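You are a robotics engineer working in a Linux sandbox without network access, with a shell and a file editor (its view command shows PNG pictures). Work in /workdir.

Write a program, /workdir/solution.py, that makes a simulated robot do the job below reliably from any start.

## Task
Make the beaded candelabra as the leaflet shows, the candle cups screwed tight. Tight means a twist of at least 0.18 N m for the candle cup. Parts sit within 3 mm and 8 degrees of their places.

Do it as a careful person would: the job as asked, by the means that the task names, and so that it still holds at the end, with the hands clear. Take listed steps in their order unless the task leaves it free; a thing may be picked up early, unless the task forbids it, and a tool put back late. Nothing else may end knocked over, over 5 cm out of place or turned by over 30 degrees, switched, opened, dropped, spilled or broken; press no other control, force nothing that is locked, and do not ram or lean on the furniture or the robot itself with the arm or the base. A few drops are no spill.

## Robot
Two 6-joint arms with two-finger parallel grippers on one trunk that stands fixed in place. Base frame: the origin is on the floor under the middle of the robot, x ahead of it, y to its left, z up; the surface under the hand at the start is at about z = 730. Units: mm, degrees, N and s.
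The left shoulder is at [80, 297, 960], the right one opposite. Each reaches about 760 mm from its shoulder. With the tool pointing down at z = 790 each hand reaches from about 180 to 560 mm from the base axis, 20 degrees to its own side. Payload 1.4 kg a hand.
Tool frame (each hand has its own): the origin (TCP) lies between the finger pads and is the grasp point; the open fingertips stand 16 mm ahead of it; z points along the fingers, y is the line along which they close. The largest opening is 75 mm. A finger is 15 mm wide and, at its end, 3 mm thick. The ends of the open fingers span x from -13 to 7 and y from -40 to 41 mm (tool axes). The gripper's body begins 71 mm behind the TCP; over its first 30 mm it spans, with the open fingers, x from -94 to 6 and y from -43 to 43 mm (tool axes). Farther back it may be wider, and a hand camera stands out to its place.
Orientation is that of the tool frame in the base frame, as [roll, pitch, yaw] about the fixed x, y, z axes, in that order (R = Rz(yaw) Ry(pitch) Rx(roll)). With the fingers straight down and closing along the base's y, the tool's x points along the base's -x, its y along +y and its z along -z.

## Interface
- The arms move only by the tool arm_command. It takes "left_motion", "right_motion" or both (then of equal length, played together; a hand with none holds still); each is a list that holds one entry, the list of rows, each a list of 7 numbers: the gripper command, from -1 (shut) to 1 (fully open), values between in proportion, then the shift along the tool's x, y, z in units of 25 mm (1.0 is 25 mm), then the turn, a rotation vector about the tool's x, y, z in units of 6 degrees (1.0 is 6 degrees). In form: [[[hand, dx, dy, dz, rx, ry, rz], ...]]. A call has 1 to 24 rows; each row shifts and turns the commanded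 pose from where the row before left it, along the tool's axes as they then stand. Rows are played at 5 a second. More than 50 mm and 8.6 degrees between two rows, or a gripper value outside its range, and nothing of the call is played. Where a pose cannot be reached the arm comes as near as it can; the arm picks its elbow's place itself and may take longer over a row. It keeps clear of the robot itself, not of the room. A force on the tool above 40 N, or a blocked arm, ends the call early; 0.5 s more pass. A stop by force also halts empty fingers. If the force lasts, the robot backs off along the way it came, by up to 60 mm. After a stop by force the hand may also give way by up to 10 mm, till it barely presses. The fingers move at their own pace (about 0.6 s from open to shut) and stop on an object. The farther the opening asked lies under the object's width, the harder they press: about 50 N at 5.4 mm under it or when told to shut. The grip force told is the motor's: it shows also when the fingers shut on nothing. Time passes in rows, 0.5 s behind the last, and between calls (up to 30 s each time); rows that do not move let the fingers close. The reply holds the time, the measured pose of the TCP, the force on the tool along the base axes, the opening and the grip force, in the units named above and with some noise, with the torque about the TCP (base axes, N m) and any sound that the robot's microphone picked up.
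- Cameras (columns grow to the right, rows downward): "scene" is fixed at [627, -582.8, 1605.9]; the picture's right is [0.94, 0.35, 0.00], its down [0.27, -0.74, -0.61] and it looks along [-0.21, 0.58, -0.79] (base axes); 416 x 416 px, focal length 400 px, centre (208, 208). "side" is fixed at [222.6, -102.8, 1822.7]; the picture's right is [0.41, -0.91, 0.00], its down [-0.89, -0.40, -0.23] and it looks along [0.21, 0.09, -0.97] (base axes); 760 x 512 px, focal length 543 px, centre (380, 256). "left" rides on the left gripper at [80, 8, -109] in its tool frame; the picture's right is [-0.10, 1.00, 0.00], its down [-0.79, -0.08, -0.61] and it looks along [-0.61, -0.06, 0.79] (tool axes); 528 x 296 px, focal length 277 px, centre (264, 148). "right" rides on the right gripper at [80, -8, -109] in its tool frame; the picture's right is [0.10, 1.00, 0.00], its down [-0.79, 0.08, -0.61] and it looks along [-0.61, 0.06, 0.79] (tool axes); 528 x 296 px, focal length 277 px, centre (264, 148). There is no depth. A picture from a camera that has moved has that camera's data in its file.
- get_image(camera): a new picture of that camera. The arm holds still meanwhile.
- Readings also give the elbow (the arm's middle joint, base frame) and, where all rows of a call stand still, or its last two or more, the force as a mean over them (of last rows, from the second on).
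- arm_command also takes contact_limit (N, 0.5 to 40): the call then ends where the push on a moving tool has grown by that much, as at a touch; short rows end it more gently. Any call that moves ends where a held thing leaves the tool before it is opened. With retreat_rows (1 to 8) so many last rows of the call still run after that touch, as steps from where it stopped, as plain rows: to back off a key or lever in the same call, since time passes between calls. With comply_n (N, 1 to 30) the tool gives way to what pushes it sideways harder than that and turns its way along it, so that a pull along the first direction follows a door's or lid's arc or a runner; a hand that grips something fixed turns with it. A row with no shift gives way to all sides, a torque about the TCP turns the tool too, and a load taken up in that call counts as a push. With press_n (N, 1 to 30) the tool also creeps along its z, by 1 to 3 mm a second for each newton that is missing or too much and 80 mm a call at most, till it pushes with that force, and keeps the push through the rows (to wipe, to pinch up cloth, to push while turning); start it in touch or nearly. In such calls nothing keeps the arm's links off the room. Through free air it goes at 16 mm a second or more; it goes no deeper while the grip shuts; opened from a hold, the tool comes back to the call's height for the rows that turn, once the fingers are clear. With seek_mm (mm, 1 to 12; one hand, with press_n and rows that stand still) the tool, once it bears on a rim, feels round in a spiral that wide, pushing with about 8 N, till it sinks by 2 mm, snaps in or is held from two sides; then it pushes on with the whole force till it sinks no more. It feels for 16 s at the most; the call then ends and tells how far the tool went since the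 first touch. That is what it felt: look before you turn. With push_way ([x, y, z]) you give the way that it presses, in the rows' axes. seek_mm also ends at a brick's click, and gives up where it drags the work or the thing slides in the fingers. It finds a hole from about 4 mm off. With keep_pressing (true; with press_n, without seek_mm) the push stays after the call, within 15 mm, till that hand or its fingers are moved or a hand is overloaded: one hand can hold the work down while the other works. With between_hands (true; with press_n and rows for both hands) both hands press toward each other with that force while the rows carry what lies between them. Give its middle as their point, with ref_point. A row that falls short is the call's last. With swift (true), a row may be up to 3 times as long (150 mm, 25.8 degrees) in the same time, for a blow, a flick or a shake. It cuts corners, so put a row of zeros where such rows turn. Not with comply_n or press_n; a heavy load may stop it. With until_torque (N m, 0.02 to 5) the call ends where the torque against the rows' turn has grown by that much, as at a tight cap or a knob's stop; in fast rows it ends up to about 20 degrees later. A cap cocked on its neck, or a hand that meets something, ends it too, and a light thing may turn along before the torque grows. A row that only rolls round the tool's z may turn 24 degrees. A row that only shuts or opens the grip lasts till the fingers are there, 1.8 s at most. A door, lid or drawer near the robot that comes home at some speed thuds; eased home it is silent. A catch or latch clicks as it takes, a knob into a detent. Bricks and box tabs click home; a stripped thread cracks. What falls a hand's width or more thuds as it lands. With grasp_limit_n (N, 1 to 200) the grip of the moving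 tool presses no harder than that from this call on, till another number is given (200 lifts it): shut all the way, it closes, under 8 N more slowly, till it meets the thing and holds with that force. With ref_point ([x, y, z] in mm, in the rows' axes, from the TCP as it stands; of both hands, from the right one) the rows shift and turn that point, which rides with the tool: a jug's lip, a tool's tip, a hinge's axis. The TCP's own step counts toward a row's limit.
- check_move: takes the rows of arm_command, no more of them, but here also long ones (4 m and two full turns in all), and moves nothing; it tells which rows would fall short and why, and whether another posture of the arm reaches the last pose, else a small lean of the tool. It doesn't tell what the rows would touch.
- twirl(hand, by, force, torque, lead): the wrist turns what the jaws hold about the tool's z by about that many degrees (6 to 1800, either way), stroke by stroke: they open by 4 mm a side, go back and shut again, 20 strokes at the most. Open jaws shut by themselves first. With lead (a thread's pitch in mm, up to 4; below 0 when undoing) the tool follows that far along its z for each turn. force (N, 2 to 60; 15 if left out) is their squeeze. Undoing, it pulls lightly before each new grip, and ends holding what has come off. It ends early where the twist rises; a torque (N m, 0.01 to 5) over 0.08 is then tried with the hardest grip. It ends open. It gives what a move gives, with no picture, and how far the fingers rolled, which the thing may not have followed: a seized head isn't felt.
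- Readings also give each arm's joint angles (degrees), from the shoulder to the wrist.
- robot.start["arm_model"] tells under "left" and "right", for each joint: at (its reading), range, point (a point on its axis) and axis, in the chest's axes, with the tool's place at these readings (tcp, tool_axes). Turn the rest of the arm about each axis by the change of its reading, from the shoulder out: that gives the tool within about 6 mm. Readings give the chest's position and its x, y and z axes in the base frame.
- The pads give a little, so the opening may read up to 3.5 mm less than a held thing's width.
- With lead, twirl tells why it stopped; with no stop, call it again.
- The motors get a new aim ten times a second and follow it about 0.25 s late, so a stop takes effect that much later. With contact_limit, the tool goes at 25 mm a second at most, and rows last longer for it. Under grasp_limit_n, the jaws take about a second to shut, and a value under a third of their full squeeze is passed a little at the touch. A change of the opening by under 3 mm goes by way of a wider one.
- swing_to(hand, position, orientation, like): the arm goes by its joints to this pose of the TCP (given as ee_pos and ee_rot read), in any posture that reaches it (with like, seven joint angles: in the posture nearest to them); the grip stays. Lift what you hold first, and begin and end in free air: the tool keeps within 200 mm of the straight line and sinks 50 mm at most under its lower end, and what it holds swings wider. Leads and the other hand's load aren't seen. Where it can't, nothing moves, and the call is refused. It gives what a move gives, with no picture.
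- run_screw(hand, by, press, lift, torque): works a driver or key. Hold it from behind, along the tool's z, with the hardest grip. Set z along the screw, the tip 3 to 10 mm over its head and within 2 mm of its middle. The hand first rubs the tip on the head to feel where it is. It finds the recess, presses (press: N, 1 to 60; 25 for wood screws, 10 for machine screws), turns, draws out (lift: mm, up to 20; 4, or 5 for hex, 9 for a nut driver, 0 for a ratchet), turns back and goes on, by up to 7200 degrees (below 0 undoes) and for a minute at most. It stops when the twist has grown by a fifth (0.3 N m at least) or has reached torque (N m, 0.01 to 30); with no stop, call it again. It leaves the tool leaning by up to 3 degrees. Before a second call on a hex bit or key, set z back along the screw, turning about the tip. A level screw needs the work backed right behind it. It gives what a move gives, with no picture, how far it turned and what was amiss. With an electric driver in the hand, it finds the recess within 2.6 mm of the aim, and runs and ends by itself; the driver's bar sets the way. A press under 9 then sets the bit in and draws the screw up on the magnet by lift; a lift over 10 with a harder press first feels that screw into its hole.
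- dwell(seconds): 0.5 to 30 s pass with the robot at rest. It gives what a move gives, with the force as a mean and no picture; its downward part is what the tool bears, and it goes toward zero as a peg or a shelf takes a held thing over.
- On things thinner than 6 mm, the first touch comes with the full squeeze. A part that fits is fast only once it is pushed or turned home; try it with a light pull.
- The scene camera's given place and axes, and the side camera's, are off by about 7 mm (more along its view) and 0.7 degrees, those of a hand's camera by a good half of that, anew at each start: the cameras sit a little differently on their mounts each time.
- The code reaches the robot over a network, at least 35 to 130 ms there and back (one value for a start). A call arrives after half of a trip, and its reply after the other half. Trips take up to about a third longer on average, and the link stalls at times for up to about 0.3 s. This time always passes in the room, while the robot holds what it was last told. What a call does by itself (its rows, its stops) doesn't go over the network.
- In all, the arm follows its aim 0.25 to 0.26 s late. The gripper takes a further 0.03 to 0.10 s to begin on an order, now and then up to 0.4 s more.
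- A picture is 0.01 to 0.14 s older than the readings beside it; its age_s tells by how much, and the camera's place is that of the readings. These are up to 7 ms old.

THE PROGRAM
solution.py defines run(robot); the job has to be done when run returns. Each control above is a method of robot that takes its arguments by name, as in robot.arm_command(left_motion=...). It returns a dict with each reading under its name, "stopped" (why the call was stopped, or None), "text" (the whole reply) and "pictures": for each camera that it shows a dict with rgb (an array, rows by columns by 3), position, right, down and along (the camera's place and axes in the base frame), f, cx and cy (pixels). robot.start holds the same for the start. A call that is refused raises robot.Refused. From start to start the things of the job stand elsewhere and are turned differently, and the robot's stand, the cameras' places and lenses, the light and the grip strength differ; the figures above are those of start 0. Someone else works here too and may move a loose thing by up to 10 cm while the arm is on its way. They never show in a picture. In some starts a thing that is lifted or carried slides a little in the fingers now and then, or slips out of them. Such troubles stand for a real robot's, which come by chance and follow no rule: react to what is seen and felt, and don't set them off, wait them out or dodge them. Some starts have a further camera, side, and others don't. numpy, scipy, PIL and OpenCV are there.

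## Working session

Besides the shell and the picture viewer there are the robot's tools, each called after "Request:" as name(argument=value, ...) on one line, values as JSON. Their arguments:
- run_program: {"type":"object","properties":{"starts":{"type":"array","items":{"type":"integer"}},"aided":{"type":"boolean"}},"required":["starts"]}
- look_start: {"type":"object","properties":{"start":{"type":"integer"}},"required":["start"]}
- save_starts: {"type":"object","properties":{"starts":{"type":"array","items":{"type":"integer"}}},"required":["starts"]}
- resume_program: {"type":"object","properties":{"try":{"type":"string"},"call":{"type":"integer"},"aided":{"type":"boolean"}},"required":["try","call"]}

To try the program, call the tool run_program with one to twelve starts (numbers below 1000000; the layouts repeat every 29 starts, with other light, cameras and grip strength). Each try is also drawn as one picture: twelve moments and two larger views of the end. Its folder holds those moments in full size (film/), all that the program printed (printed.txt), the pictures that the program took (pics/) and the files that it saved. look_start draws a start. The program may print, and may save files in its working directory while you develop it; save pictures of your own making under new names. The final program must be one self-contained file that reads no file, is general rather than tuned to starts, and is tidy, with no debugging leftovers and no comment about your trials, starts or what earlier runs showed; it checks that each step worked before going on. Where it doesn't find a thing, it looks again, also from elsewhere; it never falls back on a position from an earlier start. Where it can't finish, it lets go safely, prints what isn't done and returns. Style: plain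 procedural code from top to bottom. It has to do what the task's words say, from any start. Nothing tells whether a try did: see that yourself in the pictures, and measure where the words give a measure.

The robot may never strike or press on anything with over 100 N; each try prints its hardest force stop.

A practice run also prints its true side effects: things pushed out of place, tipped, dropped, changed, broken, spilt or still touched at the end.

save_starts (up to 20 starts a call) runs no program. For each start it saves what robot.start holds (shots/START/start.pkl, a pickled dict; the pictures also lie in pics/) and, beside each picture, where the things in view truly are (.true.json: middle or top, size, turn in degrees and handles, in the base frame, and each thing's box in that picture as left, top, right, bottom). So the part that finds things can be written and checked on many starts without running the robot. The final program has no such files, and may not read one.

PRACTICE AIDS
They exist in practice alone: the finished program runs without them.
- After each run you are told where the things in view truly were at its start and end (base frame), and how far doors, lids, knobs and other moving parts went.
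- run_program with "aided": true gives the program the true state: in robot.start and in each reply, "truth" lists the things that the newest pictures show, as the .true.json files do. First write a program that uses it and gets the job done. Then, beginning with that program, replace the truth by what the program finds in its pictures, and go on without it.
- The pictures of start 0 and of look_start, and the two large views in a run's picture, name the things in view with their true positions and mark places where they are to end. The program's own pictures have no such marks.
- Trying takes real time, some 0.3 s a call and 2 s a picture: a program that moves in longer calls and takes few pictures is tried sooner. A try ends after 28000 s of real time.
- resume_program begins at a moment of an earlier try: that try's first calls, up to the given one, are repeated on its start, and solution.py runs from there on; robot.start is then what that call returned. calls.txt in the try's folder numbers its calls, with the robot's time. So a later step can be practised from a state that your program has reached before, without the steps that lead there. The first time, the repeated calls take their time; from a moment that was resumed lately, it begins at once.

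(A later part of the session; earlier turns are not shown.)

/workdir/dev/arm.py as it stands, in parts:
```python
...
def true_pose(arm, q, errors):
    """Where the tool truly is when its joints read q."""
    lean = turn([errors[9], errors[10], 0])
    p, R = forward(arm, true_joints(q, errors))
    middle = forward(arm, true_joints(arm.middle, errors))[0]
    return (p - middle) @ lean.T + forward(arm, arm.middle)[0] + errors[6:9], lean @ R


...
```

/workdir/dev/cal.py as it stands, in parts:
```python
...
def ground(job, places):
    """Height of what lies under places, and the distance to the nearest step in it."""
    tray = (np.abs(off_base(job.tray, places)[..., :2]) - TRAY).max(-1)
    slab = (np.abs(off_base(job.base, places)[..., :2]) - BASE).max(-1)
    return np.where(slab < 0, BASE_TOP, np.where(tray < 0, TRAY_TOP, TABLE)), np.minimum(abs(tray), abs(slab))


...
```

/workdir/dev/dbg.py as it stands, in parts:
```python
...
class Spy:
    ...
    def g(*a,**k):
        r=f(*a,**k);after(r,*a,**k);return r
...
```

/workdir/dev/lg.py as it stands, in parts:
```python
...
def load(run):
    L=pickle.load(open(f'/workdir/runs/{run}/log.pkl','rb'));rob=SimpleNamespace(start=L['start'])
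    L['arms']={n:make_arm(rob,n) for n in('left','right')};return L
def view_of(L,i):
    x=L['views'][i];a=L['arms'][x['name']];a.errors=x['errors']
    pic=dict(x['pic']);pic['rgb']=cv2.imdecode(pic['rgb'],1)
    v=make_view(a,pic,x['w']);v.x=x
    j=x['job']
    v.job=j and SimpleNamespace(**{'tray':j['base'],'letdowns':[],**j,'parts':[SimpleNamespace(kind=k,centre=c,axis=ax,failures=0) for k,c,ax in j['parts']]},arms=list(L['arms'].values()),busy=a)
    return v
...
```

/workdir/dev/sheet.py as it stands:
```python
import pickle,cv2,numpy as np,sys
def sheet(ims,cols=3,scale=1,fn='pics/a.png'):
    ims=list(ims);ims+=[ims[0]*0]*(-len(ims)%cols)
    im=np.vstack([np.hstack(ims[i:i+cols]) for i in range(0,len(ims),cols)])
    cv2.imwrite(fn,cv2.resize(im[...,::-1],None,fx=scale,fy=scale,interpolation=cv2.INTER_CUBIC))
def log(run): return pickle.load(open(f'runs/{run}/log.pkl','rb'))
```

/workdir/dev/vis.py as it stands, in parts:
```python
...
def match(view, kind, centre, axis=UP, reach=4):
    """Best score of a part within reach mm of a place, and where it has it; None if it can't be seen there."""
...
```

```bash
cd /workdir/dev; cat sv.py; cat mk.py; cat rp.py; cat w41.py
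```

```text
# ---------------------------------------------------------------- looking

# Looks over the table by the left hand (mirrored for the right): swing and reach
# from the shoulder, height, heading and tilt.
SURVEY = [(25, 250, 960, 18, 0), (12, 430, 950, 20, 18), (15, 430, 900, -35, 25), (0, 460, 950, -55, 24),
          (-3, 500, 960, 2, 24), (-25, 490, 960, -5, 22), (-44, 470, 960, -2, 26), (-32, 390, 960, -32, 6),
          (-28, 360, 880, -25, 32), (-12, 320, 880, 14, 20), (-45, 290, 950, -62, 0), (-15, 230, 950, -10, 0),
          (10, 300, 930, -60, 0)]
OUTSKIRTS = [(35, 380, 950, 50, 10), (20, 490, 950, 20, 25), (-15, 520, 960, -45, 35), (-60, 260, 940, -110, 0),
             (-20, 200, 900, -80, 0)]
PARKED = (22, 290, 960, 22, 5)
THREAD = [(2.7, -12), (2.7, -1), (1.7, 0)]


def station(arm, swing_angle, reach, height, heading, tilt):
    p = about(2, swing_angle * arm.side) @ [reach, 0, height] + arm.shoulder * [1, 1, 0]
    return inverse(arm, p, attitude(heading * arm.side, tilt))


def survey(job, shift):
    """Views of the whole table from both hands; shift varies the places they are taken from."""
    views = []
    for arm in job.arms:
        swing(arm, station(arm, *PARKED))
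    for arm in job.arms:
        for stop in SURVEY:
            swing(arm, station(arm, *np.add(stop, [4 * shift, -15 * shift, 5 * shift, 8 * shift, 0])))
            views.append(take_view(arm))
        swing(arm, station(arm, *PARKED))
    return views


def engage(job, arm):
    """Give the table to this arm, and park the other."""
    if job.busy and job.busy is not arm:
        travel(job, job.busy, station(job.busy, *PARKED))
    job.busy = arm


def candelabra_hulls(job, camera, base=None):
    """Hulls of the collars, the rods and all that is on them."""
    hulls, base = [], job.base if base is None else base
    for rod, stack in job.stacks.items():
        height = COLLAR_TOP
        hulls += hulls_of(camera, SHAPES["collar"].solids, rod_point(base, rod, height - SHAPES["collar"].half))
        for kind in stack:
            middle = ROD_TIP[rod] + CUP_SEAT if kind == "cup" else height + SHAPES[kind].half
            hulls += hulls_of(camera, SHAPES[kind].solids, rod_point(base, rod, middle))
            height = middle + SHAPES[kind].half
        if "dish" not in stack:
            shank = [(ROD_RADIUS, min(height - ROD_TIP[rod], -13)), (ROD_RADIUS, -12)]
            hulls += hulls_of(camera, [shank, THREAD], rod_point(base, rod, ROD_TIP[rod]))
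    return hulls


def missing(job):
    """How many parts of each kind are neither on a rod nor known to lie somewhere."""
    have = [part.kind for part in job.parts] + [kind for stack in job.stacks.values() for kind in stack]
    return {kind: count - have.count(kind) for kind, count in NEEDED.items() if count > have.count(kind)}


def stations_for(job, place, stops):
    """Both arms' joint readings for these stops, first those from which a place shows best."""
    def remoteness(stop):
        camera = camera_pose(*stop, stop[0].errors)
        aside = (np.abs(project(camera, place) - [PRINCIPAL[0], 70]) / [PRINCIPAL[0], 90]).max()
        return np.linalg.norm(place - camera[0]) + 300 * max(aside, 0.5) + 60 * (stop[0] is not job.busy)

    return sorted(((arm, station(arm, *stop)) for arm in job.arms for stop in stops), key=remoteness)


def views_from(job, stations):
    views = []
    for arm, q in sorted(stations, key=lambda stop: (stop[0] is not job.busy, stop[1][0])):
        engage(job, arm)
        travel(job, arm, q, load=24)
        views.append(take_view(arm))
    return views


def search(job, near):
    """Look for the missing parts, first from where a place shows best, then from everywhere else."""
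    stations, views = stations_for(job, near, SURVEY), []
    for arm in job.arms:
        arm.grip = 1.0
    for batch in (stations[:3], stations[3:8], stations[8:], stations_for(job, near, OUTSKIRTS)):
        for view in views_from(job, batch):
            for hull in candelabra_hulls(job, view.camera):
                blot(view, project(view.camera, hull))
            views.append(view)
        find_parts(job, views, missing(job), any_lie=True)
        if not missing(job):
            return


def regain_base(job, arm):
    """Look down on the base with this hand, and follow it if it has been moved far."""
    stations = stations_for(job, rod_point(job.base, 0, BASE_TOP), [stop for stop in SURVEY if stop[2] >= 950])
    views = views_from(job, [stop for stop in stations if stop[0] is arm][:4])
    trial = SimpleNamespace(**{**vars(job), "base": find_base(views)})
    if trial.base is not None and see_base(trial, views) > 0.3 and np.abs(trial.base - job.base).max() > 6:
        job.base = trial.base


def look_closely(job, arm, part):
    """The part as the hand's camera now shows it, near where it was last seen; None if it isn't there."""
    seen = identify(job, [take_view(arm)], part.kind, part.centre)
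    if seen is None or seen.score < (0.35 if letdowns(job, part.centre) else 0.5):
        job.letdowns.append(part.centre)
        return None
    guess = np.append(part.centre[:2], seen.centre[2])
    spread = 3 if np.linalg.norm(seen.centre - guess) < 12 else 50
    seen.centre, seen.failures = fuse(seen.sightings, guess, [spread, spread, 2]), part.failures
    return seen


def held_hulls(view, held):
    p, R = view.tool
    return hulls_of(view.camera, SHAPES[held.kind].solids, p + R @ held.centre, R @ held.axis)


def see_held(view, held):
    """Correct where the held part sits in the tool frame, and its axis. Tells how sure the picture is of it."""
    p, R = view.tool
    centre, axis = p + R @ held.centre, R @ held.axis
    leans = [lean * way for lean in (15, 30, 50) for way in CIRCLE[::6] @ about(2, heading_of(R)).T]
    doubt = 0.15 if held.kind == "white" else 0.05
    tries = [(axis, 3, 0), (axis, 10, doubt / 2)] + [(turn(lean) @ axis, 10, doubt) for lean in leans]
    if held.kind in ROUND:
        hole = hole_axis(view, held.kind, centre)
        tries += [(hole, 10, doubt)] * int(abs(hole @ axis) < 0.95)
    tries = [(match(view, held.kind, centre, other, reach), other, cost) for other, reach, cost in tries]
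    tries = [(found[0] - cost, found[1], other, cost) for found, other, cost in tries if found]
    if not tries:
        return 0
    score, place, axis, slid = max(tries, key=lambda trial: trial[0])
    points, ways = (np.concatenate(column) for column in zip(*outline(view.camera, held.kind, place, axis)))
    directions = frame_of((place - view.camera[0]) / np.linalg.norm(place - view.camera[0])).T
    motions = np.concatenate([slides(points, directions), spins(points, place, np.eye(3)[:2])])
    step = fit_edges(view, points, ways, motions, [3, 3, 3, 6, 6] if slid else [3, 3, 1.5, 2, 2])[0]
    held.centre, held.axis = (place + step[:3] @ directions - p) @ R, turn([*step[3:], 0]) @ axis @ R
    return score


def see_rod(job, view, rod, covers):
    """Where a rod's tip is as this view shows the candelabra, and how sure the picture is of it."""
    tip = rod_point(job.base, rod, ROD_TIP[rod])
    points, ways = silhouette(view.camera, candelabra_hulls(job, view.camera), covers)
    pixels, normals = drawn(view.camera, points, ways)
    shifts = shifts_within(10)
    scores = edge_score(view, pixels[:, None] + shifts, normals, sample(view.free, pixels[:, None] + shifts))
    move = shifted(view, tip, shifts[scores.argmax()]) - tip
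    motions = np.concatenate([slides(points), spins(points, tip)])
    step = fit_edges(view, points + move, ways, motions, [1, 1, 1, 0.2, 0.2, 0.4])[0]
    return tip + move + step[:3], scores.max()


def see_base(job, views, covers=()):
    """Follow the base, which forces on the rods can shift and turn, if these views show it a little off."""
    def best_near(base, steps):
        shifts = np.array([(x, y, 0) for x in steps for y in steps])
        scores = np.zeros((len(steps), len(shifts)))
        for view in views:
            points, ways = silhouette(view.camera, candelabra_hulls(job, view.camera, base), covers)
            normals, local = drawn(view.camera, points, ways)[1], off_base(base, points)
            for row, yaw in zip(scores, steps):
                pixels = project(view.camera, on_base(base + yaw * UP, local)[:, None] + shifts)
                row += edge_score(view, pixels, normals, sample(view.free, pixels)) / len(views)
        yaw, shift = np.unravel_index(scores.argmax(), scores.shape)
        return scores.max(), base + shifts[shift] + steps[yaw] * UP

    score, base = best_near(best_near(job.base, np.linspace(-15, 15, 21))[1], np.linspace(-3, 3, 13))
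    if score > max(0.35, 1.1 * best_near(job.base, np.linspace(-1, 1, 5))[0]):
        job.base = base
    return score


def height_seen(job, view, kind, rod):
    """How far above its place a part shows on a rod, or None if it doesn't show there."""
    seat = seat_height(job, kind, rod)
    heights = np.arange(seat, ROD_TIP[rod] + SHAPES[kind].half, 4)
    found = [match(view, kind, rod_point(job.base, rod, height)) for height in heights]
    score, centre = max((trial for trial in found if trial), key=lambda trial: trial[0], default=(0, None))
    return centre[2] - seat if score > 0.35 else None
# usage: mk.py experiment.py  -> solution.py with logging; which(robot) gives the saved start nearest to this one
import sys,os;sys.path.insert(0,'/workdir/dev');import common
from off import source
K={s:[*common.load(s)[0]['left_ee_pos'],*common.load(s)[0]['right_ee_pos']] for s in range(40)}
extra=''.join(source(n) for n in sys.argv[1:])
if extra: extra+=f'\nKEYS={K}\ndef which(robot): return min(KEYS,key=lambda s:np.linalg.norm(np.array(KEYS[s])-[*robot.start["left_ee_pos"],*robot.start["right_ee_pos"]]))\n'
s=source('arm','mov','vis','cal','plan','sv','job')+extra
compile(s,'solution.py','exec');open('/workdir/solution.py','w').write(s);print(s.count('\n'),'lines')
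if extra:
    import pickle,glob,numpy as np
    C={}
    for f in glob.glob('/workdir/runs/*/cal.pkl'):
        E,base,P,leaf=pickle.load(open(f,'rb'));r=lambda x:np.round(x,2).tolist()
        C[int(f.split('start')[1].split('/')[0])]=(r(E),r(base),[(k,r(c)) for k,c in P],r(leaf))
    open('/workdir/solution.py','a').write(f'''CACHE={C}
def cached(robot):
    E,base,P,leaf=CACHE[which(robot)]
    job=SimpleNamespace(arms=[make_arm(robot,n) for n in("left","right")],busy=None,letdowns=[],failed_poses=[],held=None,stacks={{r:[] for r in ROD_TIP}},base=np.array(base),tray=np.array(base),leaflet=np.array(leaf),
        parts=[SimpleNamespace(kind=k,centre=np.array(c),axis=UP,failures=0) for k,c in P])
    for a,e in zip(job.arms,E): a.errors=np.array(e);swing(a,station(a,*PARKED))
    STATE.job=job;return job
''')
def rp(name,*pairs):
    f=f'/workdir/dev/{name}.py';s=open(f).read()
    for a,b in zip(pairs[::2],pairs[1::2]):
        assert s.count(a)==1,(name,s.count(a),a)
        s=s.replace(a,b)
    open(f,'w').write(s)
from lg import *
run,t0,t1=sys.argv[1],float(sys.argv[2]),float(sys.argv[3])
L=load(run);V=[x for x in L['views'] if x['job']]
for n in L['arms']:
    X=[x for x in V if x['name']==n]
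    if X: L['arms'][n].errors=X[-1]['errors']
j=view_of(L,[i for i,x in enumerate(L['views']) if x['job'] and x['t']<=t1][-1]).job
for c in L['calls']:
    if t0<=c['t']<=t1:
        a=L['arms'][c['name']];p,R=true_pose(a,c['q'],a.errors);g=true_pose(a,c['goal'],a.errors)
        S=hand_spheres(c['w']);B=obstacles(j);gaps=[clearance([(p,R)],S[i:i+1],B)[0] for i in range(len(S))];k=int(np.argmin(gaps));kc=int(np.argmin(gaps[:2]))
        print(f"{c['t']:.1f}",c['who'][:18].ljust(18),p,'aim',g[0]-p,angle_of(R@g[1].T),'F',np.array(c['F']),np.round(c['M'],2).tolist(),f"e{c['q'][2]:.0f} w{c['w']} gap {gaps[k]:.0f}",S[k].round().tolist(),f'cam {gaps[kc]:.0f}',(c['stop'] or '')[:20])
```

```bash
cd /workdir; ls runs | tail -15; cat dev/dbg.py; cat dev/lg.py; head -c 6000 runs/023_start100/out.txt
```

```text
022_start61
022_start79
022_start90
023_start100
023_start101
023_start102
023_start103
023_start104
023_start105
023_start106
023_start107
023_start108
023_start109
023_start110
023_start111


# ======== development logging
import pickle,sys,time,traceback,copy
np.set_printoptions(precision=1,suppress=True,linewidth=220,sign=' ')
LOG=[];CALLS=[];FILE=open('out.txt','w');STATE=SimpleNamespace(t=0,job=None,n=0,truth=None)
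NAME={'blue':'blue','gree':'green','red ':'red','oran':'orange','whit':'white','drip':'dish','cand':'cup'}
def say(*a): print(f'{STATE.t:6.1f} #{STATE.n}',*a,file=FILE,flush=True)
class Spy:
    def __init__(s,robot): s.robot=robot;s.start=robot.start;s.Refused=robot.Refused
    def arm_command(s,**k):
        r=s.robot.arm_command(**k);STATE.t=r['time'];STATE.n+=1
        extra=[l for l in r['text'].split('\n') if not l.startswith(('left','right','time','chest','stopped'))]
        if extra: say('TEXT',extra)
        return r
    def get_image(s,**k):
        r=s.robot.get_image(**k);STATE.n+=1;STATE.truth=r.get('truth');STATE.pic=r['pictures'][k['camera']];return r
def true_of(kind,c):
    T=[x for x in STATE.truth or [] if NAME.get(x['name'][:4])==kind]
    x=min(T,key=lambda x:np.linalg.norm(x['centre']-c),default=None)
    return '' if x is None or np.linalg.norm(x['centre']-c)>40 else f"err {c-x['centre']} tilt {x['tilt']}"
def snap(job):
    if job is None or not hasattr(job,'parts'): return None
    return dict(base=job.base,tray=job.tray,leaflet=job.leaflet,stacks=copy.deepcopy(job.stacks),parts=[(p.kind,p.centre.copy(),p.axis.copy()) for p in job.parts])
def wrap(name,after):
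    f=globals()[name]
    def g(*a,**k):
        r=f(*a,**k);after(r,*a,**k);return r
    globals()[name]=g
def caller(): 
    f=sys._getframe(1);o=[]
    while f: 
        if f.f_code.co_name not in('g','<lambda>','a_play','a_view','line','swing','follow','<genexpr>','<listcomp>'): o.append(f.f_code.co_name)
        f=f.f_back
    return '<'.join(o[:2])
def a_play(r,arm,poses,**k):
    n=arm.name;CALLS.append(dict(who=caller(),name=n,aim=inverse(arm,*arm.aim),goal=inverse(arm,*poses[-1]) if poses else None,q=joints_now(arm),F=arm.reply[n+'_wrist_force'],M=arm.reply[n+'_moment'],w=width(arm),g=arm.reply[n+'_grip_force'],t=STATE.t,stop=r,k=k))
    if r: say('  stop',caller(),r[:95],'p',pose_now(arm)[0],'F',arm.reply[n+'_wrist_force'],'w',width(arm))
def a_view(v,arm):
    LOG.append(dict(who=caller(),name=arm.name,pic={k:(cv2.imencode('.png',x)[1] if k=='rgb' else x) for k,x in STATE.pic.items()},w=v.opening,errors=arm.errors,truth=STATE.truth,job=snap(STATE.job),t=STATE.t));v.index=len(LOG)-1
def a_cal(r,job,views):
    STATE.job=job;say('calibrated',r,snap(job) and (job.base,job.leaflet,missing(job),[(p.kind,round(float(p.score),2)) for p in job.parts[-3:]]));[say('  ',a.errors) for a in job.arms]
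def a_plan(w,job,kind,*rod):
    say('PLAN',w.part.kind if w else (kind if rod else len(kind)),rod,w and f'{w.arm.name} {w.part.centre} h{w.heading:.0f} t{w.tilt} lift {w.lift} cost {w.cost:.1f} onto {w.onto and round(w.onto.heading)}')
def a_look(r,job,arm,part): say(f' look v{len(LOG)-1}',r and f'{r.score:.2f} moved {r.centre-part.centre} axis {r.axis} {true_of(r.kind,r.centre)}')
def a_close(r,arm,part,p,R): say(f' close v{len(LOG)-1} {r}',(pose_now(arm)[0]-p)@about(2,heading_of(R)),true_of(part.kind,part.centre),f'elbow {joints_now(arm)[2]:.0f}')
def a_take(r,job,way): say(' take',r and f'{r.centre} w {width(way.arm)}',[(c['w'],c['g']) for c in CALLS[-4:] if c['who'].startswith('shut')])
def a_held(r,view,held):
    p,R=view.tool;say(f' held v{view.index} {r:.2f}',held.centre,'lean',np.degrees((R@held.axis)[:2]),true_of(held.kind,p+R@held.centre))
def a_rod(r,job,view,rod,covers):
    d=r[0]-rod_point(job.base,rod,ROD_TIP[rod]);say(f' rod {r[1]:.2f}',d,'hl',d@about(2,heading_of(view.tool[1])));STATE.tip=r[0]
def a_feel(r,arm,kind,foot,tip,probe):
    p,R=pose_now(arm);say(f' FEEL {kind} {bool(r)}',(p+R@foot-tip)@about(2,heading_of(R)),'F',arm.reply[arm.name+'_wrist_force'])
def a_turn(r,arm,place,heading,tilt,offset,pace=8,**k):
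    if k: p,R=pose_now(arm);say(f' stroke t{tilt} to {heading:.0f} at {heading_of(R):.0f}',p+about(2,heading_of(R))@offset-place,'F',arm.reply[arm.name+'_wrist_force'],'M',arm.reply[arm.name+'_moment'],width(arm))
def a_seen(r,job,view,kind,rod): say(f' seen v{view.index} {(match(view,kind,rod_point(job.base,rod,seat_height(job,kind,rod)+(r or 0))) or [0])[0]:.2f}',r and round(r,1),true_of(kind,rod_point(job.base,rod,seat_height(job,kind,rod))))
for n,f in dict(play=a_play,take_view=a_view,calibrate=a_cal,plan_direct=a_plan,plan_shift=a_plan,look_closely=a_look,take=a_take,close_in=a_close,see_held=a_held,see_rod=a_rod,feel_for_tip=a_feel,see_base=lambda r,job,views,covers=():say(f" base v{views[0].index} x{len(views)} {r:.2f}",job.base,job.base-job.tray),turn_cup=a_turn,height_seen=a_seen,
    search=lambda r,job,near:say('SEARCHED',near,missing(job),[(p.kind,p.centre,p.axis,round(float(getattr(p,'score',0)),2)) for p in job.parts[-1:]]),
    plan_put=lambda r,job,arm,held:say('PUT',r and (r[0],round(heading_of(r[1])),r[1]@held.axis)),
    see_cup=lambda r,job,arm,rod,place:say(f' cup v{len(LOG)-1}',None if r is None else (r-rod_point(job.base,rod,seat_height(job,'cup',rod)),(r-place)@about(2,heading_of(arm.aim[1])))),
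    tighten=lambda r,arm,*a:say('TIGHTEN',r,[c['M'][2] for c in CALLS[-10:] if c['who'].startswith('tighten')]),
    plan_rake=lambda w,job,parts:say('RAKE',w and (w.arm.name,w.part.kind,w.part.centre,w.part.axis,w.style,round(w.cost,1),true_of(w.part.kind,w.part.centre))),
    regain_base=lambda r,job,arm:say('REGAIN',job.base,job.base-job.tray),
    screw=lambda r,*a:say('SCREWED',r),fit_part=lambda r,job,kind,rod:say('== FIT',kind,rod,r,f'cpu {time.process_time():.0f}')).items(): wrap(n,f)
real_run=run
def run(robot):
    try: experiment(Spy(robot))
    except Exception: say(traceback.format_exc());print(traceback.format_exc()[-300:])
    finally: pickle.dump(dict(views=LOG,calls=CALLS,start={k:v for k,v in robot.start.items() if k!='truth'}),open('log.pkl','wb'));print('end',STATE.t,STATE.job and STATE.job.stacks)
def experiment(robot): real_run(robot)

from off import *
exec(source('arm','mov','vis','cal','plan','sv','job'))
from sheet import sheet
np.set_printoptions(precision=1,suppress=True,linewidth=220,sign=' ')
def load(run):
    L=pickle.load(open(f'/workdir/runs/{run}/log.pkl','rb'));rob=SimpleNamespace(start=L['start'])
    L['arms']={n:make_arm(rob,n) for n in('left','right')};return L
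def view_of(L,i):
    x=L['views'][i];a=L['arms'][x['name']];a.errors=x['errors']
    pic=dict(x['pic']);pic['rgb']=cv2.imdecode(pic['rgb'],1)
    v=make_view(a,pic,x['w']);v.x=x
    j=x['job']
    v.job=j and SimpleNamespace(**{'tray':j['base'],'letdowns':[],**j,'parts':[SimpleNamespace(kind=k,centre=c,axis=ax,failures=0) for k,c,ax in j['parts']]},arms=list(L['arms'].values()),busy=a)
    return v
def dots(v,im,P,col,k,org=(0,0),r=1.0):
    for u in (project(v.camera,P)+.5-org)*k-.5:
        if (abs(u)<3000).all(): cv2.circle(im,(int(round(u[0]*8)),int(round(u[1]*8))),int(8*r),col,-1,cv2.LINE_AA,3)
def crop(v,c,w,h,k):
    u=project(v.camera,c);x0=int(np.clip(u[0]-w/2,0,528-w));y0=int(np.clip(u[1]-h/2,0,296-h))
    return cv2.resize(v.rgb[y0:y0+h,x0:x0+w],None,fx=k,fy=k,interpolation=cv2.INTER_CUBIC),np.array([x0,y0])
  56.5 #56 calibrated True (array([ 531.6,   45.9,    0.2]), array([ 177., -234.,  183.]), {}, [('cup', 0.99), ('cup', 0.93), ('white', 0.92)])
  56.5 #56    [-0.3  0.   0.9 -0.5 -0.3 -4.4  0.1  0.   0.4  0.2 -1.1  0.1 -0.1 -0.1 -0.1 -0.6 -0.   0.4  0.1  0.3  3.7 -0.6 -6.1 -0.1  0.2 -0. ]
  56.5 #56    [ 1.1  0.2  0.5  3.  -3.9  0.1 -0.7 -0.  -0.3 -0.2 -0.8  0.2 -0.  -0.1 -0.2 -0.6  0.   0.6  0.   0.6  2.  -1.3  0.4  0.  -0.1  0.2]
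  56.5 #56 PLAN 0 () None
  56.5 #56 RAKE None
  56.5 #56 PLAN blue (1,) left [ 530.9  395.   740.5] h11 t32 lift 0 cost 0.2 onto -20
  66.7 #58  look v26 1.22 moved [ 1.2  0.6  0.5] axis [ 0.  0.  1.] 
  70.3 #61  close v27 True [-0.1  0.6 -0.1]  elbow 102
  77.1 #64  take [ 2.  -0.   7.7] w 26.1 [(27.0, 4.9), (26.1, 50.0)]
  81.4 #68  held v28 1.11 [ 1.7 -0.1  6.9] lean [-0.2  0.1] 
  81.4 #68  rod 0.62 [-1.2 -0.9  0. ] hl [-0.8 -1.3  0. ]
  87.7 #72  FEEL blue True [ -0.1  -1.  -12.3] F [0.4, -0.3, 0.1]
  93.0 #76  seen v29 0.85 1.7 
  93.0 #76 == FIT blue 1 True cpu 11
  93.0 #76 PLAN blue (-1,) left [ 340.8   60.9  740.5] h-40 t32 lift 0 cost 0.2 onto -35
  96.6 #79  look v30 1.24 moved [ 1.5 -0.4  0. ] axis [ 0.  0.  1.] 
  99.9 #82  close v31 True [ 0.4  0.2  0.1]  elbow 132
 104.1 #85  take [ 2.4 -0.   7.4] w 26.1 [(26.7, 8.9), (26.1, 52.9)]
 108.6 #89  held v32 1.14 [ 3.2 -0.2  7. ] lean [-0.3  0.7] 
 108.6 #89  rod 0.59 [-1.5  0.   0.7] hl [-1.2 -0.8  0.7]
 114.8 #93  FEEL blue True [  0.2  -1.2 -11.7] F [0.7, -1.2, 0.7]
 120.3 #97  seen v33 0.89 2.4 
 120.3 #97 == FIT blue -1 True cpu 12
 120.3 #97 PLAN green (0,) left [ 619.4   85.8  751.7] h-9 t32 lift 0 cost 0.3 onto -28
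 129.3 #101  look v34 1.21 moved [-0.3 -0.5  0.8] axis [ 0.  0.  1.] 
 132.8 #104  close v35 True [-0.6  0.4 -0.6]  elbow 49
 137.0 #107  take [-0.7  0.   5.5] w 32.2 [(33.1, 5.1), (32.2, 52.8)]
 145.5 #111  held v36 1.05 [-1.7 -0.1  4.7] lean [-0.4  0.5] 
 145.5 #111  rod 0.56 [-2.2 -2.4  0.1] hl [-0.8 -3.1  0.1]
 151.7 #115  FEEL green True [ -0.    0.9 -10.2] F [0.2, 0.7, 0.5]
 157.9 #119  seen v37 0.87 2.5 
 157.9 #119 == FIT green 0 True cpu 13
 157.9 #119 PLAN white (1,) left [ 344.5  394.3  736. ] h18 t32 lift 0 cost 0.2 onto -20
 163.0 #122  look v38 1.03 moved [ 1.1 -0.4 -0.5] axis [ 0.  0.  1.] 
 166.7 #125 TEXT ['stops so far: 1, the hardest at 40 N']
 166.7 #125   stop steer<close_in stopped in row 1 (left hand): the force on the tool passed its limit at 40 N (the readings are  p [ 341.9  392.6  746.8] F [0.0, -0.7, 2.6] w 40.0
 167.4 #126 TEXT ['stops so far: 1, the hardest at 40 N']
 168.2 #127 TEXT ['stops so far: 1, the hardest at 40 N']
 168.2 #127  close v39 True [-0.5  0.   0.7]  elbow 150
 173.8 #128 TEXT ['stops so far: 1, the hardest at 40 N']
 174.5 #129 TEXT ['stops so far: 2, the hardest at 40 N']
 174.5 #129   stop open_jaws<let_go stopped in row 1 (left hand): the force on the tool passed its limit at 40 N (the readings are  p [ 342.5  392.4  746.2] F [-3.2, -0.9, 9.4] w 42.3
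 175.7 #130 TEXT ['stops so far: 2, the hardest at 40 N']
 175.7 #130  take None [(38.3, 7.0)]
 175.7 #130 PLAN white (1,) left [ 582.6  201.3  745.1] h-11 t32 lift 0 cost 0.2 onto -20
 177.7 #131 TEXT ['stops so far: 2, the hardest at 40 N']
 179.8 #132 TEXT ['stops so far: 2, the hardest at 40 N']
 179.8 #133  look v40 0.93 moved [ 1.9  0.1 -0.4] axis [ 0.  0.  1.] 
 182.4 #134 TEXT ['stops so far: 2, the hardest at 40 N']
 183.3 #136 TEXT ['stops so far: 2, the hardest at 40 N']
 183.3 #136  close v41 True [ 0.7  0.1  1.8]  elbow 82
 185.8 #137 TEXT ['stops so far: 2, the hardest at 40 N']
 187.0 #138 TEXT ['stops so far: 2, the hardest at 40 N']
 188.2 #139 TEXT ['stops so far: 2, the hardest at 40 N']
 188.2 #139  take [ 4.9 -0.   9.8] w 23.2 [(24.1, 7.0), (23.2, 50.4)]
 189.4 #140 TEXT ['stops so far: 2, the hardest at 40 N']
 190.8 #141 TEXT ['stops so far: 2, the hardest at 40 N']
 191.9 #142 TEXT ['stops so far: 2, the hardest at 40 N']
 191.9 #143  held v42 0.97 [ 4.7 -0.4 10.7] lean [ 0.3  0.8] 
 191.9 #143  rod 0.58 [-0.5 -0.3  0.2] hl [-0.4 -0.5  0.2]
 193.0 #144 TEXT ['stops so far: 2, the hardest at 40 N']
 193.7 #145 TEXT ['stops so far: 2, the hardest at 40 N']
 196.9 #146 TEXT ['stops so far: 2, the hardest at 40 N']
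 198.1 #147 TEXT ['stops so far: 2, the hardest at 40 N']
 198.1 #147  FEEL white True [  1.5  -0.4 -12.1] F [-2.3, 1.3, -0.4]
 200.3 #148 TEXT ['stops so far: 2, the hardest at 40 N']
 201.4 #149 TEXT ['stops so far: 2, the hardest at 40 N']
 202.6 #150 TEXT ['stops so far: 2, the hardest at 40 N']
 202.6 #151  seen v43 0.83 2.1 
 202.6 #151 == FIT white 1 True cpu 16
 202.6 #151 PLAN white (-1,) left [ 347.8 -125.5  736.1] h-56 t32 lift 0 cost 0.2 onto -35
 204.9 #152 TEXT ['stops so far: 2, the hardest at 40 N']
 207.3 #153 TEXT ['stops so far: 2, the hardest at 40 N']
 207.3 #154  look v44 1.13 moved [ 0.2 -1.1 -0.6] axis [ 0.  0.  1.] 
 210.0 #155 TEXT ['stops so far: 2, the hardest at 40 N']
 210.9 #157 TEXT ['stops so far: 2, the hardest at 40 N']
 210.9 #157  close v45 True [ 0.1 -0.6  1.2]  elbow 88
 212.8 #158 TEXT ['stops so far: 2, the hardest at 40 N']
 214.1 #159 TEXT ['stops so far: 2, the hardest at 40 N']
 215.3 #160 TEXT ['stops so far: 2, the hardest at 40 N']
 215.3 #160  take [ 4.8 -0.   9.6] w 23.2 [(24.1, 7.6), (23.2, 53.4)]
 216.5 #161 TEXT ['stops so far: 2, the hardest at 40 N']
 218.1 #162 TEXT ['stops so far: 2, the hardest at 40 N']
 219.5 #163 TEXT ['stops so far: 2, the hardest at 40 N']
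 219.5 #164  held v46 1.07 [ 5.1 -0.4 10.3] lean [-0.5 -0.3] 
 219.5 #164  rod 0.57 [-3.2 -2.3  0.6] hl [-1.3 -3.7  0.6]
 220.5 #165 TEXT ['stops so far: 2, the hardest at 40 N']
 221.3 #166 TEXT ['stops so far: 2, the hardest at 40 N']
 224.5 #167 TEXT ['stops so far: 2, the hardest at 40 N']
 225.7 #168 TEXT ['stops so far: 2, the hardest at 40 N']
 225.7 #168  FEEL white True [ 1.   1.7 -7.6] F [0.4, 0.2, 1.8]
 228.0 #169 TEXT ['stops so far: 2, the hardest at 40 N']
 229.2 #170 TEXT ['stops so far: 2, the hardest at 40 N']
 230.6 #17
```

```bash
cd /workdir; cat dev/vis.py | head -90
```

```text
# ---------------------------------------------------------------- shapes

HOLE_RADIUS = 3.7


def ball(radius, height):
    return [(np.sqrt(radius ** 2 - z ** 2), z) for z in np.linspace(-height / 2, height / 2, 9)]


def shape(colour, *solids, marks=None, hold=0):
    """A thing of revolution: convex solids of (radius, height) rings, the circles seen on its face,
    and the height at which the fingers take it."""
    rings = np.array([ring for solid in solids for ring in solid], float)
    return SimpleNamespace(colour=colour, solids=solids, rings=rings, radius=rings[:, 0].max(), half=rings[-1, 1],
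                           marks=[(HOLE_RADIUS, rings[-1, 1])] if marks is None else marks, hold=hold)


SHAPES = {
    "blue": shape("blue", ball(13.3, 21)),
    "green": shape("green", ball(16.3, 26)),
    "red": shape("red", [(7.5, -10), (13.7, -4.3), (13.7, 4.3), (7.5, 10)]),
    "orange": shape("orange", [(6.9, -12), (10.1, -9.4), (10.1, 9.4), (6.9, 12)], hold=3),
    "white": shape("white", [(10.8, -6), (12.4, -4.7), (12.4, 4.7), (10.8, 6)], hold=1),
    "dish": shape("brass", [(19, -5), (21.8, -4), (21.8, 4), (19, 5)], hold=1.5,
                  marks=[(20.5, 5), (HOLE_RADIUS, -2.5)]),
    "cup": shape("brass", [(7.2, -18), (7.2, -2)], [(13, -3), (13, 18)], marks=[(11.3, 18)], hold=6),
    "collar": shape("brass", [(13.5, -1.5), (13.5, 1.5)], marks=[]),
}
ROUND, FLAT = ("blue", "green", "red"), ("white", "dish")
CIRCLE = np.array([[np.cos(a), np.sin(a), 0] for a in np.linspace(0, 2 * np.pi, 48, endpoint=False)])
# One finger and its slide in the tool frame; y counts outward from the pad.
FINGER = np.array([[6, 0, 15], [6, 2, 15], [-5, 0, 15], [6, 7, -10], [6, 24, -56], [6, 24, -70], [6, 0, -70],
                   [-42, 0, -34], [-60, 0, -38], [-60, 24, -70]], float)
SLIDE = np.array(list(itertools.product((7, -70), (-36, 24), (-64, -85))), float)
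FOCAL, PRINCIPAL = 277.0, np.array([263.5, 147.5])


def frame_of(axis):
    """A rotation that takes the vertical to this axis."""
    across = CROSS[2] @ axis
    size = np.linalg.norm(across)
    return turn((across / size if size > 1e-9 else np.array([1.0, 0, 0])) * np.degrees(np.arctan2(size, axis[2])))


def lean_of(kind, axis):
    """Degrees by which a part is off upright; a bead's two ends are alike."""
    return np.degrees(np.arccos(np.clip(axis[2] if SHAPES[kind].colour == "brass" else abs(axis[2]), -1, 1)))


def rest_height(kind, axis):
    """Height of a part's middle over its lowest point."""
    return (SHAPES[kind].rings @ [np.hypot(axis[0], axis[1]), -axis[2]]).max()


def project(camera, points):
    local = (points - camera[0]) @ camera[1]
    return local[..., :2] / np.maximum(local[..., 2:], 1) * FOCAL + PRINCIPAL


def on_level(camera, pixel, height):
    way = np.append((pixel - PRINCIPAL) / FOCAL, 1) @ camera[1].T
    return camera[0] + way * (height - camera[0][2]) / min(way[2], -0.05)


def along_polygon(corners, count):
    """Evenly spaced points on an open polygon, and its direction at them."""
    length = np.append(0, np.cumsum(np.linalg.norm(np.diff(corners, axis=0), axis=1)))
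    at = np.linspace(0, length[-1], 2 * count + 1)
    points = np.stack([np.interp(at, length, column) for column in corners.T], -1)
    return points[1::2], points[2::2] - points[:-1:2]


def inside_hull(hull, pixels, margin):
    sides = np.roll(hull, -1, 0) - hull
    outward = sides[:, ::-1] * [1, -1] / (np.linalg.norm(sides, axis=1, keepdims=True) + 1e-9)
    return (pixels @ outward.T - (hull * outward).sum(1) < -margin).all(1)


def hulls_of(camera, solids, centre, axis=UP):
    """The points of each solid that bound it in the camera's picture."""
    ring = CIRCLE @ frame_of(axis).T
    clouds = [np.concatenate([centre + r * ring + z * axis for r, z in solid]) for solid in solids]
    return [cloud[cv2.convexHull(project(camera, cloud).astype(np.float32), returnPoints=False)[:, 0]]
            for cloud in clouds]


def silhouette(camera, hulls, covers=()):
    """Points and directions of the outer edge of these hulls, as far as no cover hides it."""
```

```bash
cd /workdir/dev; cat > w50.py <<'EOF'
from lg import *
import glob,re
for run in sorted(sum((glob.glob(f'/workdir/runs/{r}_*') for r in sys.argv[1:]),[])):
    run=run.split('/')[-1]
    try: L=load(run)
    except Exception as e: continue
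    V=[x for x in L['views'] if x['job']]
    for n in L['arms']:
        X=[x for x in V if x['name']==n]
        if X: L['arms'][n].errors=X[-1]['errors']
    lines=open(f'/workdir/runs/{run}/out.txt').read().split('\n')
    plan=None;t0=0
    for l in lines:
        m=re.match(r'\s*([\d.]+) #\d+ PLAN (\w+) \(.*\) (left|right) \[(.*)\] h(-?\d+) t(-?\d+) lift ([\d.]+)',l)
        if m: plan=m;t0=float(m[1])
        m=re.match(r'\s*([\d.]+) #\d+  take (.*)',l)
        if m and plan and plan[2] in('white','dish'):
            t1=float(m[1]);C=[c for c in L['calls'] if t0<c['t']<=t1+.05]
            k=[i for i,c in enumerate(C) if c['who'].startswith('shut')]
            if not k: continue
            c=C[k[0]-1];a=L['arms'][c['name']];p,R=true_pose(a,c['q'],a.errors);g=true_pose(a,c['goal'],a.errors)
            j=view_of(L,[i for i,x in enumerate(L['views']) if x['job'] and x['t']<=t1][-1]).job
            P=np.array(plan[4].split(),float);fl=ground(j,P)[0];tilt=float(plan[6])
            tips=15.5*np.cos(np.radians(tilt))+6.5*abs(np.sin(np.radians(tilt)))
            r=np.hypot(*(p-a.shoulder)[:2])
            stops=[x['who'][:8] for x in C if x['stop']]
            print(run[:3],run[9:].ljust(3),plan[2].ljust(5),f"r{r:.0f} t{tilt:.0f} l{plan[7]} e{c['q'][2]:.0f} tip {p[2]-tips-fl:5.1f} trail {g[0][2]-p[2]:5.1f} Fz {c['F'][2]:5.1f}",'OK ' if 'None' not in m[2] else 'BAD',[C[i]['w'] for i in k],stops or '')
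EOF
python3 w50.py 023 | sort -k4,4
```

```text
023 101 dish  r264 t26 l0 e154 tip  -0.5 trail  -1.2 Fz  13.3 OK  [44.3, 43.6] 
023 109 dish  r266 t38 l0 e149 tip  -1.8 trail  -0.3 Fz  33.4 BAD [60.5] ['shut_jaw']
023 109 dish  r268 t32 l0 e152 tip   0.1 trail  -0.6 Fz  14.6 BAD [56.0] 
023 109 dish  r268 t38 l0 e150 tip   0.2 trail   0.1 Fz  22.5 BAD [54.2] 
023 109 dish  r270 t38 l0 e150 tip   0.9 trail  -2.2 Fz  15.9 OK  [43.8, 43.0] 
023 109 dish  r271 t32 l0 e151 tip  -0.2 trail  -1.8 Fz  25.5 BAD [52.1] 
023 100 dish  r298 t32 l0 e150 tip  -0.8 trail  -1.8 Fz  15.4 BAD [56.0] 
023 100 dish  r298 t32 l0 e150 tip  -0.9 trail   0.2 Fz   9.3 OK  [43.8, 43.2] 
023 101 dish  r342 t32 l0 e135 tip   1.1 trail  -2.0 Fz   0.8 OK  [43.9, 43.4] 
023 106 dish  r368 t32 l0 e134 tip  -0.5 trail  -1.2 Fz   4.4 OK  [43.9, 43.2] 
023 109 dish  r371 t32 l0 e132 tip   1.0 trail  -2.0 Fz   4.3 OK  [43.8, 43.0] 
023 111 dish  r371 t32 l0 e132 tip   0.4 trail  -1.5 Fz   4.0 OK  [44.2, 43.5] 
023 103 dish  r373 t38 l0 e137 tip   0.9 trail  -1.4 Fz  16.2 OK  [43.4, 42.6] 
023 103 dish  r402 t32 l0 e124 tip   0.9 trail  -2.4 Fz   3.6 OK  [44.2, 43.4] 
023 110 dish  r405 t32 l0 e124 tip   0.0 trail  -2.0 Fz  11.3 OK  [44.6, 43.6] 
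023 108 dish  r413 t43 l0 e130 tip   0.1 trail  -0.1 Fz   2.2 OK  [43.5, 42.7] 
023 102 dish  r427 t32 l0 e121 tip   0.3 trail  -1.8 Fz   5.6 OK  [43.7, 43.4] 
023 100 dish  r428 t38 l0 e123 tip   0.1 trail  -1.2 Fz   1.8 OK  [43.2, 42.6] 
023 110 dish  r443 t32 l0 e114 tip  -0.8 trail  -0.2 Fz   4.6 OK  [43.2, 42.2] 
023 107 dish  r447 t32 l0 e111 tip  -0.2 trail  -0.1 Fz   8.0 OK  [43.6, 42.8] 
023 111 dish  r486 t32 l0 e98 tip   0.3 trail  -2.7 Fz   3.8 OK  [44.0, 43.3] 
023 108 dish  r489 t32 l0 e99 tip  -0.7 trail  -1.4 Fz   3.5 OK  [44.3, 43.5] 
023 105 dish  r501 t38 l0 e101 tip   0.0 trail  -2.4 Fz   9.0 OK  [44.2, 43.4] 
023 105 dish  r503 t32 l0 e93 tip   1.0 trail   0.6 Fz   2.4 OK  [43.0, 42.2] 
023 109 dish  r504 t32 l0 e92 tip  -0.9 trail  -1.4 Fz   4.1 OK  [43.8, 43.0] 
023 104 dish  r520 t32 l0 e85 tip  -0.4 trail  -2.1 Fz   1.3 OK  [43.8, 43.0] 
023 100 dish  r530 t32 l0 e89 tip  -0.9 trail  -0.2 Fz   1.5 OK  [44.1, 43.2] 
023 102 dish  r533 t32 l0 e84 tip   0.2 trail  -1.9 Fz   1.3 OK  [43.7, 43.1] 
023 101 dish  r547 t32 l0 e75 tip   0.1 trail  -0.5 Fz   2.2 OK  [43.9, 43.2] 
023 102 dish  r553 t32 l0 e81 tip   0.3 trail  -1.7 Fz   4.0 OK  [44.5, 43.7] 
023 110 dish  r558 t38 l0 e85 tip   0.6 trail  -3.9 Fz  -2.2 OK  [43.9, 43.2] 
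023 103 dish  r584 t32 l0 e66 tip  -0.1 trail  -1.3 Fz   1.2 OK  [44.0, 43.4] 
023 106 dish  r588 t32 l0 e55 tip  -1.0 trail  -2.2 Fz  -0.3 OK  [43.9, 43.2] 
023 106 dish  r600 t32 l0 e52 tip  -1.1 trail  -2.9 Fz   0.3 OK  [44.2, 43.7] 
023 107 dish  r607 t32 l0 e55 tip  -3.4 trail  -1.5 Fz   0.5 OK  [44.0, 43.2] 
023 104 dish  r613 t47 l0 e68 tip  -0.5 trail  -1.9 Fz   1.6 OK  [44.1, 43.4] 
023 108 dish  r617 t38 l0 e47 tip  -0.4 trail  -2.2 Fz   2.5 OK  [44.3, 43.5] 
023 105 dish  r620 t38 l0 e45 tip   1.4 trail  -4.2 Fz   2.8 OK  [43.8, 43.1] 
023 111 dish  r633 t38 l0 e48 tip  -0.8 trail   0.4 Fz   1.7 OK  [44.0, 43.5] 
023 104 dish  r642 t50 l0 e38 tip  -0.8 trail  -1.0 Fz   1.7 OK  [44.4, 43.8] 
023 107 dish  r652 t43 l0 e44 tip  -1.7 trail  -2.9 Fz   2.3 OK  [44.0, 43.2] 
023 100 white r296 t32 l0 e150 tip  -1.7 trail  -3.0 Fz  33.8 BAD [39.1] 
023 100 white r297 t32 l0 e148 tip  -0.2 trail  -1.7 Fz  15.3 OK  [24.4, 23.8] 
023 100 white r297 t32 l0 e150 tip  -0.9 trail  -0.5 Fz  19.6 BAD [29.9] 
023 100 white r297 t32 l0 e150 tip  -1.3 trail  -2.1 Fz  26.1 BAD [38.3] ['steer<cl', 'open_jaw']
023 100 white r299 t32 l0 e150 tip  -0.7 trail  -1.5 Fz  19.2 BAD [38.0] 
023 105 white r353 t32 l0 e136 tip  -0.0 trail   0.8 Fz   7.4 OK  [23.8, 23.3] 
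023 109 white r370 t32 l0 e132 tip  -0.2 trail  -1.4 Fz  10.6 OK  [24.8, 24.5] 
023 103 white r381 t32 l0 e133 tip  -1.0 trail  -1.3 Fz  14.3 OK  [24.4, 23.8] 
023 102 white r386 t32 l0 e132 tip  -0.6 trail  -2.2 Fz   9.3 OK  [23.8, 23.2] 
023 111 white r386 t38 l0 e137 tip  -1.1 trail  -0.5 Fz   5.4 OK  [24.1, 23.2] 
023 108 white r400 t38 l0 e131 tip  -1.1 trail  -1.4 Fz  13.6 BAD [37.8] 
023 108 white r401 t38 l0 e130 tip  -0.4 trail  -0.1 Fz   0.9 OK  [24.0, 23.5] 
023 105 white r402 t32 l0 e123 tip   0.0 trail  -1.3 Fz   5.0 OK  [25.0, 24.2] 
023 108 white r430 t32 l0 e116 tip  -0.4 trail  -1.2 Fz   5.6 OK  [24.0, 23.2] 
023 108 white r438 t32 l0 e111 tip  -0.0 trail  -1.7 Fz   4.2 OK  [25.1, 24.3] 
023 105 white r444 t32 l0 e112 tip  -0.7 trail  -1.4 Fz   9.1 OK  [24.2, 23.4] 
023 111 white r473 t32 l0 e107 tip  -1.4 trail  -1.6 Fz   3.6 OK  [24.6, 23.9] 
023 104 white r479 t32 l0 e99 tip  -0.5 trail  -0.8 Fz   2.8 OK  [23.8, 23.4] 
023 104 white r480 t32 l0 e104 tip  -1.1 trail  -1.0 Fz   2.9 OK  [24.8, 24.1] 
023 107 white r484 t32 l0 e101 tip  -1.3 trail  -4.2 Fz   6.2 OK  [24.4, 23.6] 
023 110 white r495 t38 l0 e105 tip  -0.1 trail  -1.9 Fz   1.5 OK  [25.1, 24.4] 
023 100 white r512 t32 l0 e88 tip  -0.7 trail  -1.5 Fz   9.7 OK  [24.1, 23.2] 
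023 106 white r515 t32 l0 e82 tip  -0.8 trail  -2.5 Fz   3.7 OK  [24.4, 23.7] 
023 106 white r518 t32 l0 e90 tip  -0.9 trail  -1.4 Fz   4.6 OK  [25.0, 24.2] 
023 103 white r519 t32 l0 e93 tip  -0.2 trail  -1.3 Fz   8.4 OK  [24.6, 24.4] 
023 104 white r520 t38 l0 e98 tip  -1.0 trail  -0.9 Fz   3.6 OK  [24.1, 23.4] 
023 107 white r523 t38 l0 e80 tip  -1.6 trail  -2.7 Fz   4.1 OK  [24.8, 24.0] 
023 100 white r531 t32 l0 e82 tip   0.0 trail  -2.4 Fz   3.7 OK  [24.1, 23.2] 
023 109 white r550 t32 l0 e80 tip  -1.5 trail  -2.8 Fz   5.2 OK  [24.5, 24.1] 
023 101 white r564 t38 l0 e74 tip  -0.0 trail  -2.4 Fz   0.7 OK  [25.0, 24.3] 
023 109 white r564 t32 l0 e64 tip  -1.3 trail  -0.8 Fz   3.6 OK  [24.1, 23.8] 
023 101 white r575 t38 l0 e83 tip  -2.2 trail  -0.1 Fz   2.2 OK  [24.4, 23.7] 
023 102 white r575 t32 l0 e66 tip  -1.1 trail  -3.0 Fz   5.4 OK  [24.6, 24.1] 
023 107 white r581 t32 l0 e69 tip  -3.7 trail  -2.2 Fz   3.0 OK  [25.2, 24.4] 
023 110 white r590 t32 l0 e59 tip  -1.1 trail  -2.6 Fz   1.3 OK  [25.1, 24.1] 
023 101 white r599 t32 l0 e54 tip  -0.8 trail  -1.1 Fz   2.0 OK  [24.7, 23.9] 
023 106 white r607 t38 l0 e64 tip  -1.0 trail  -0.1 Fz   0.7 OK  [23.9, 23.3] 
023 111 white r628 t38 l0 e49 tip  -0.6 trail  -1.4 Fz   0.2 OK  [24.2, 23.5] 
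023 102 white r629 t38 l0 e53 tip  -2.2 trail  -0.8 Fz   3.2 OK  [24.9, 24.4] 
023 110 white r629 t38 l0 e49 tip  -0.1 trail  -1.1 Fz   2.2 OK  [24.1, 23.4] 
023 108 white r663 t47 l0 e31 tip  -2.3 trail  -1.3 Fz   0.3 OK  [24.0, 23.5] 
023 103 white r677 t47 l0 e29 tip  -1.6 trail  -4.1 Fz   3.7 OK  [24.9, 24.1] 
```

```bash
cd /workdir/dev; ls ../runs | cut -c1-3 | uniq -c | tail -8; python3 w50.py 016 017 018 019 020 021 022 | sort -k4,4 | awk '{ if ($4 < "r430" || $0 ~ /BAD/) print }'
```

```text
      1 016
      1 017
      2 018
      1 019
     12 020
      1 021
     10 022
     12 023
020 29  dish  r657 t50 l0 e29 tip  -0.7 trail   5.8 Fz  -0.9 BAD [0.0] 
020 50  white r655 t47 l0 e42 tip   0.8 trail  -1.3 Fz   0.6 BAD [0.0] Traceback (most recent call last):
  File "/workdir/dev/w50.py", line 21, in <module>
    c=C[k[0]-1];a=L['arms'][c['name']];p,R=true_pose(a,c['q'],a.errors);g=true_pose(a,c['goal'],a.errors)
                                                                          ~~~~~~~~~^^^^^^^^^^^^^^^^^^^^^^
  File "<string>", line 93, in true_pose
  File "<string>", line 82, in true_joints
TypeError: 'NoneType' object is not subscriptable
```

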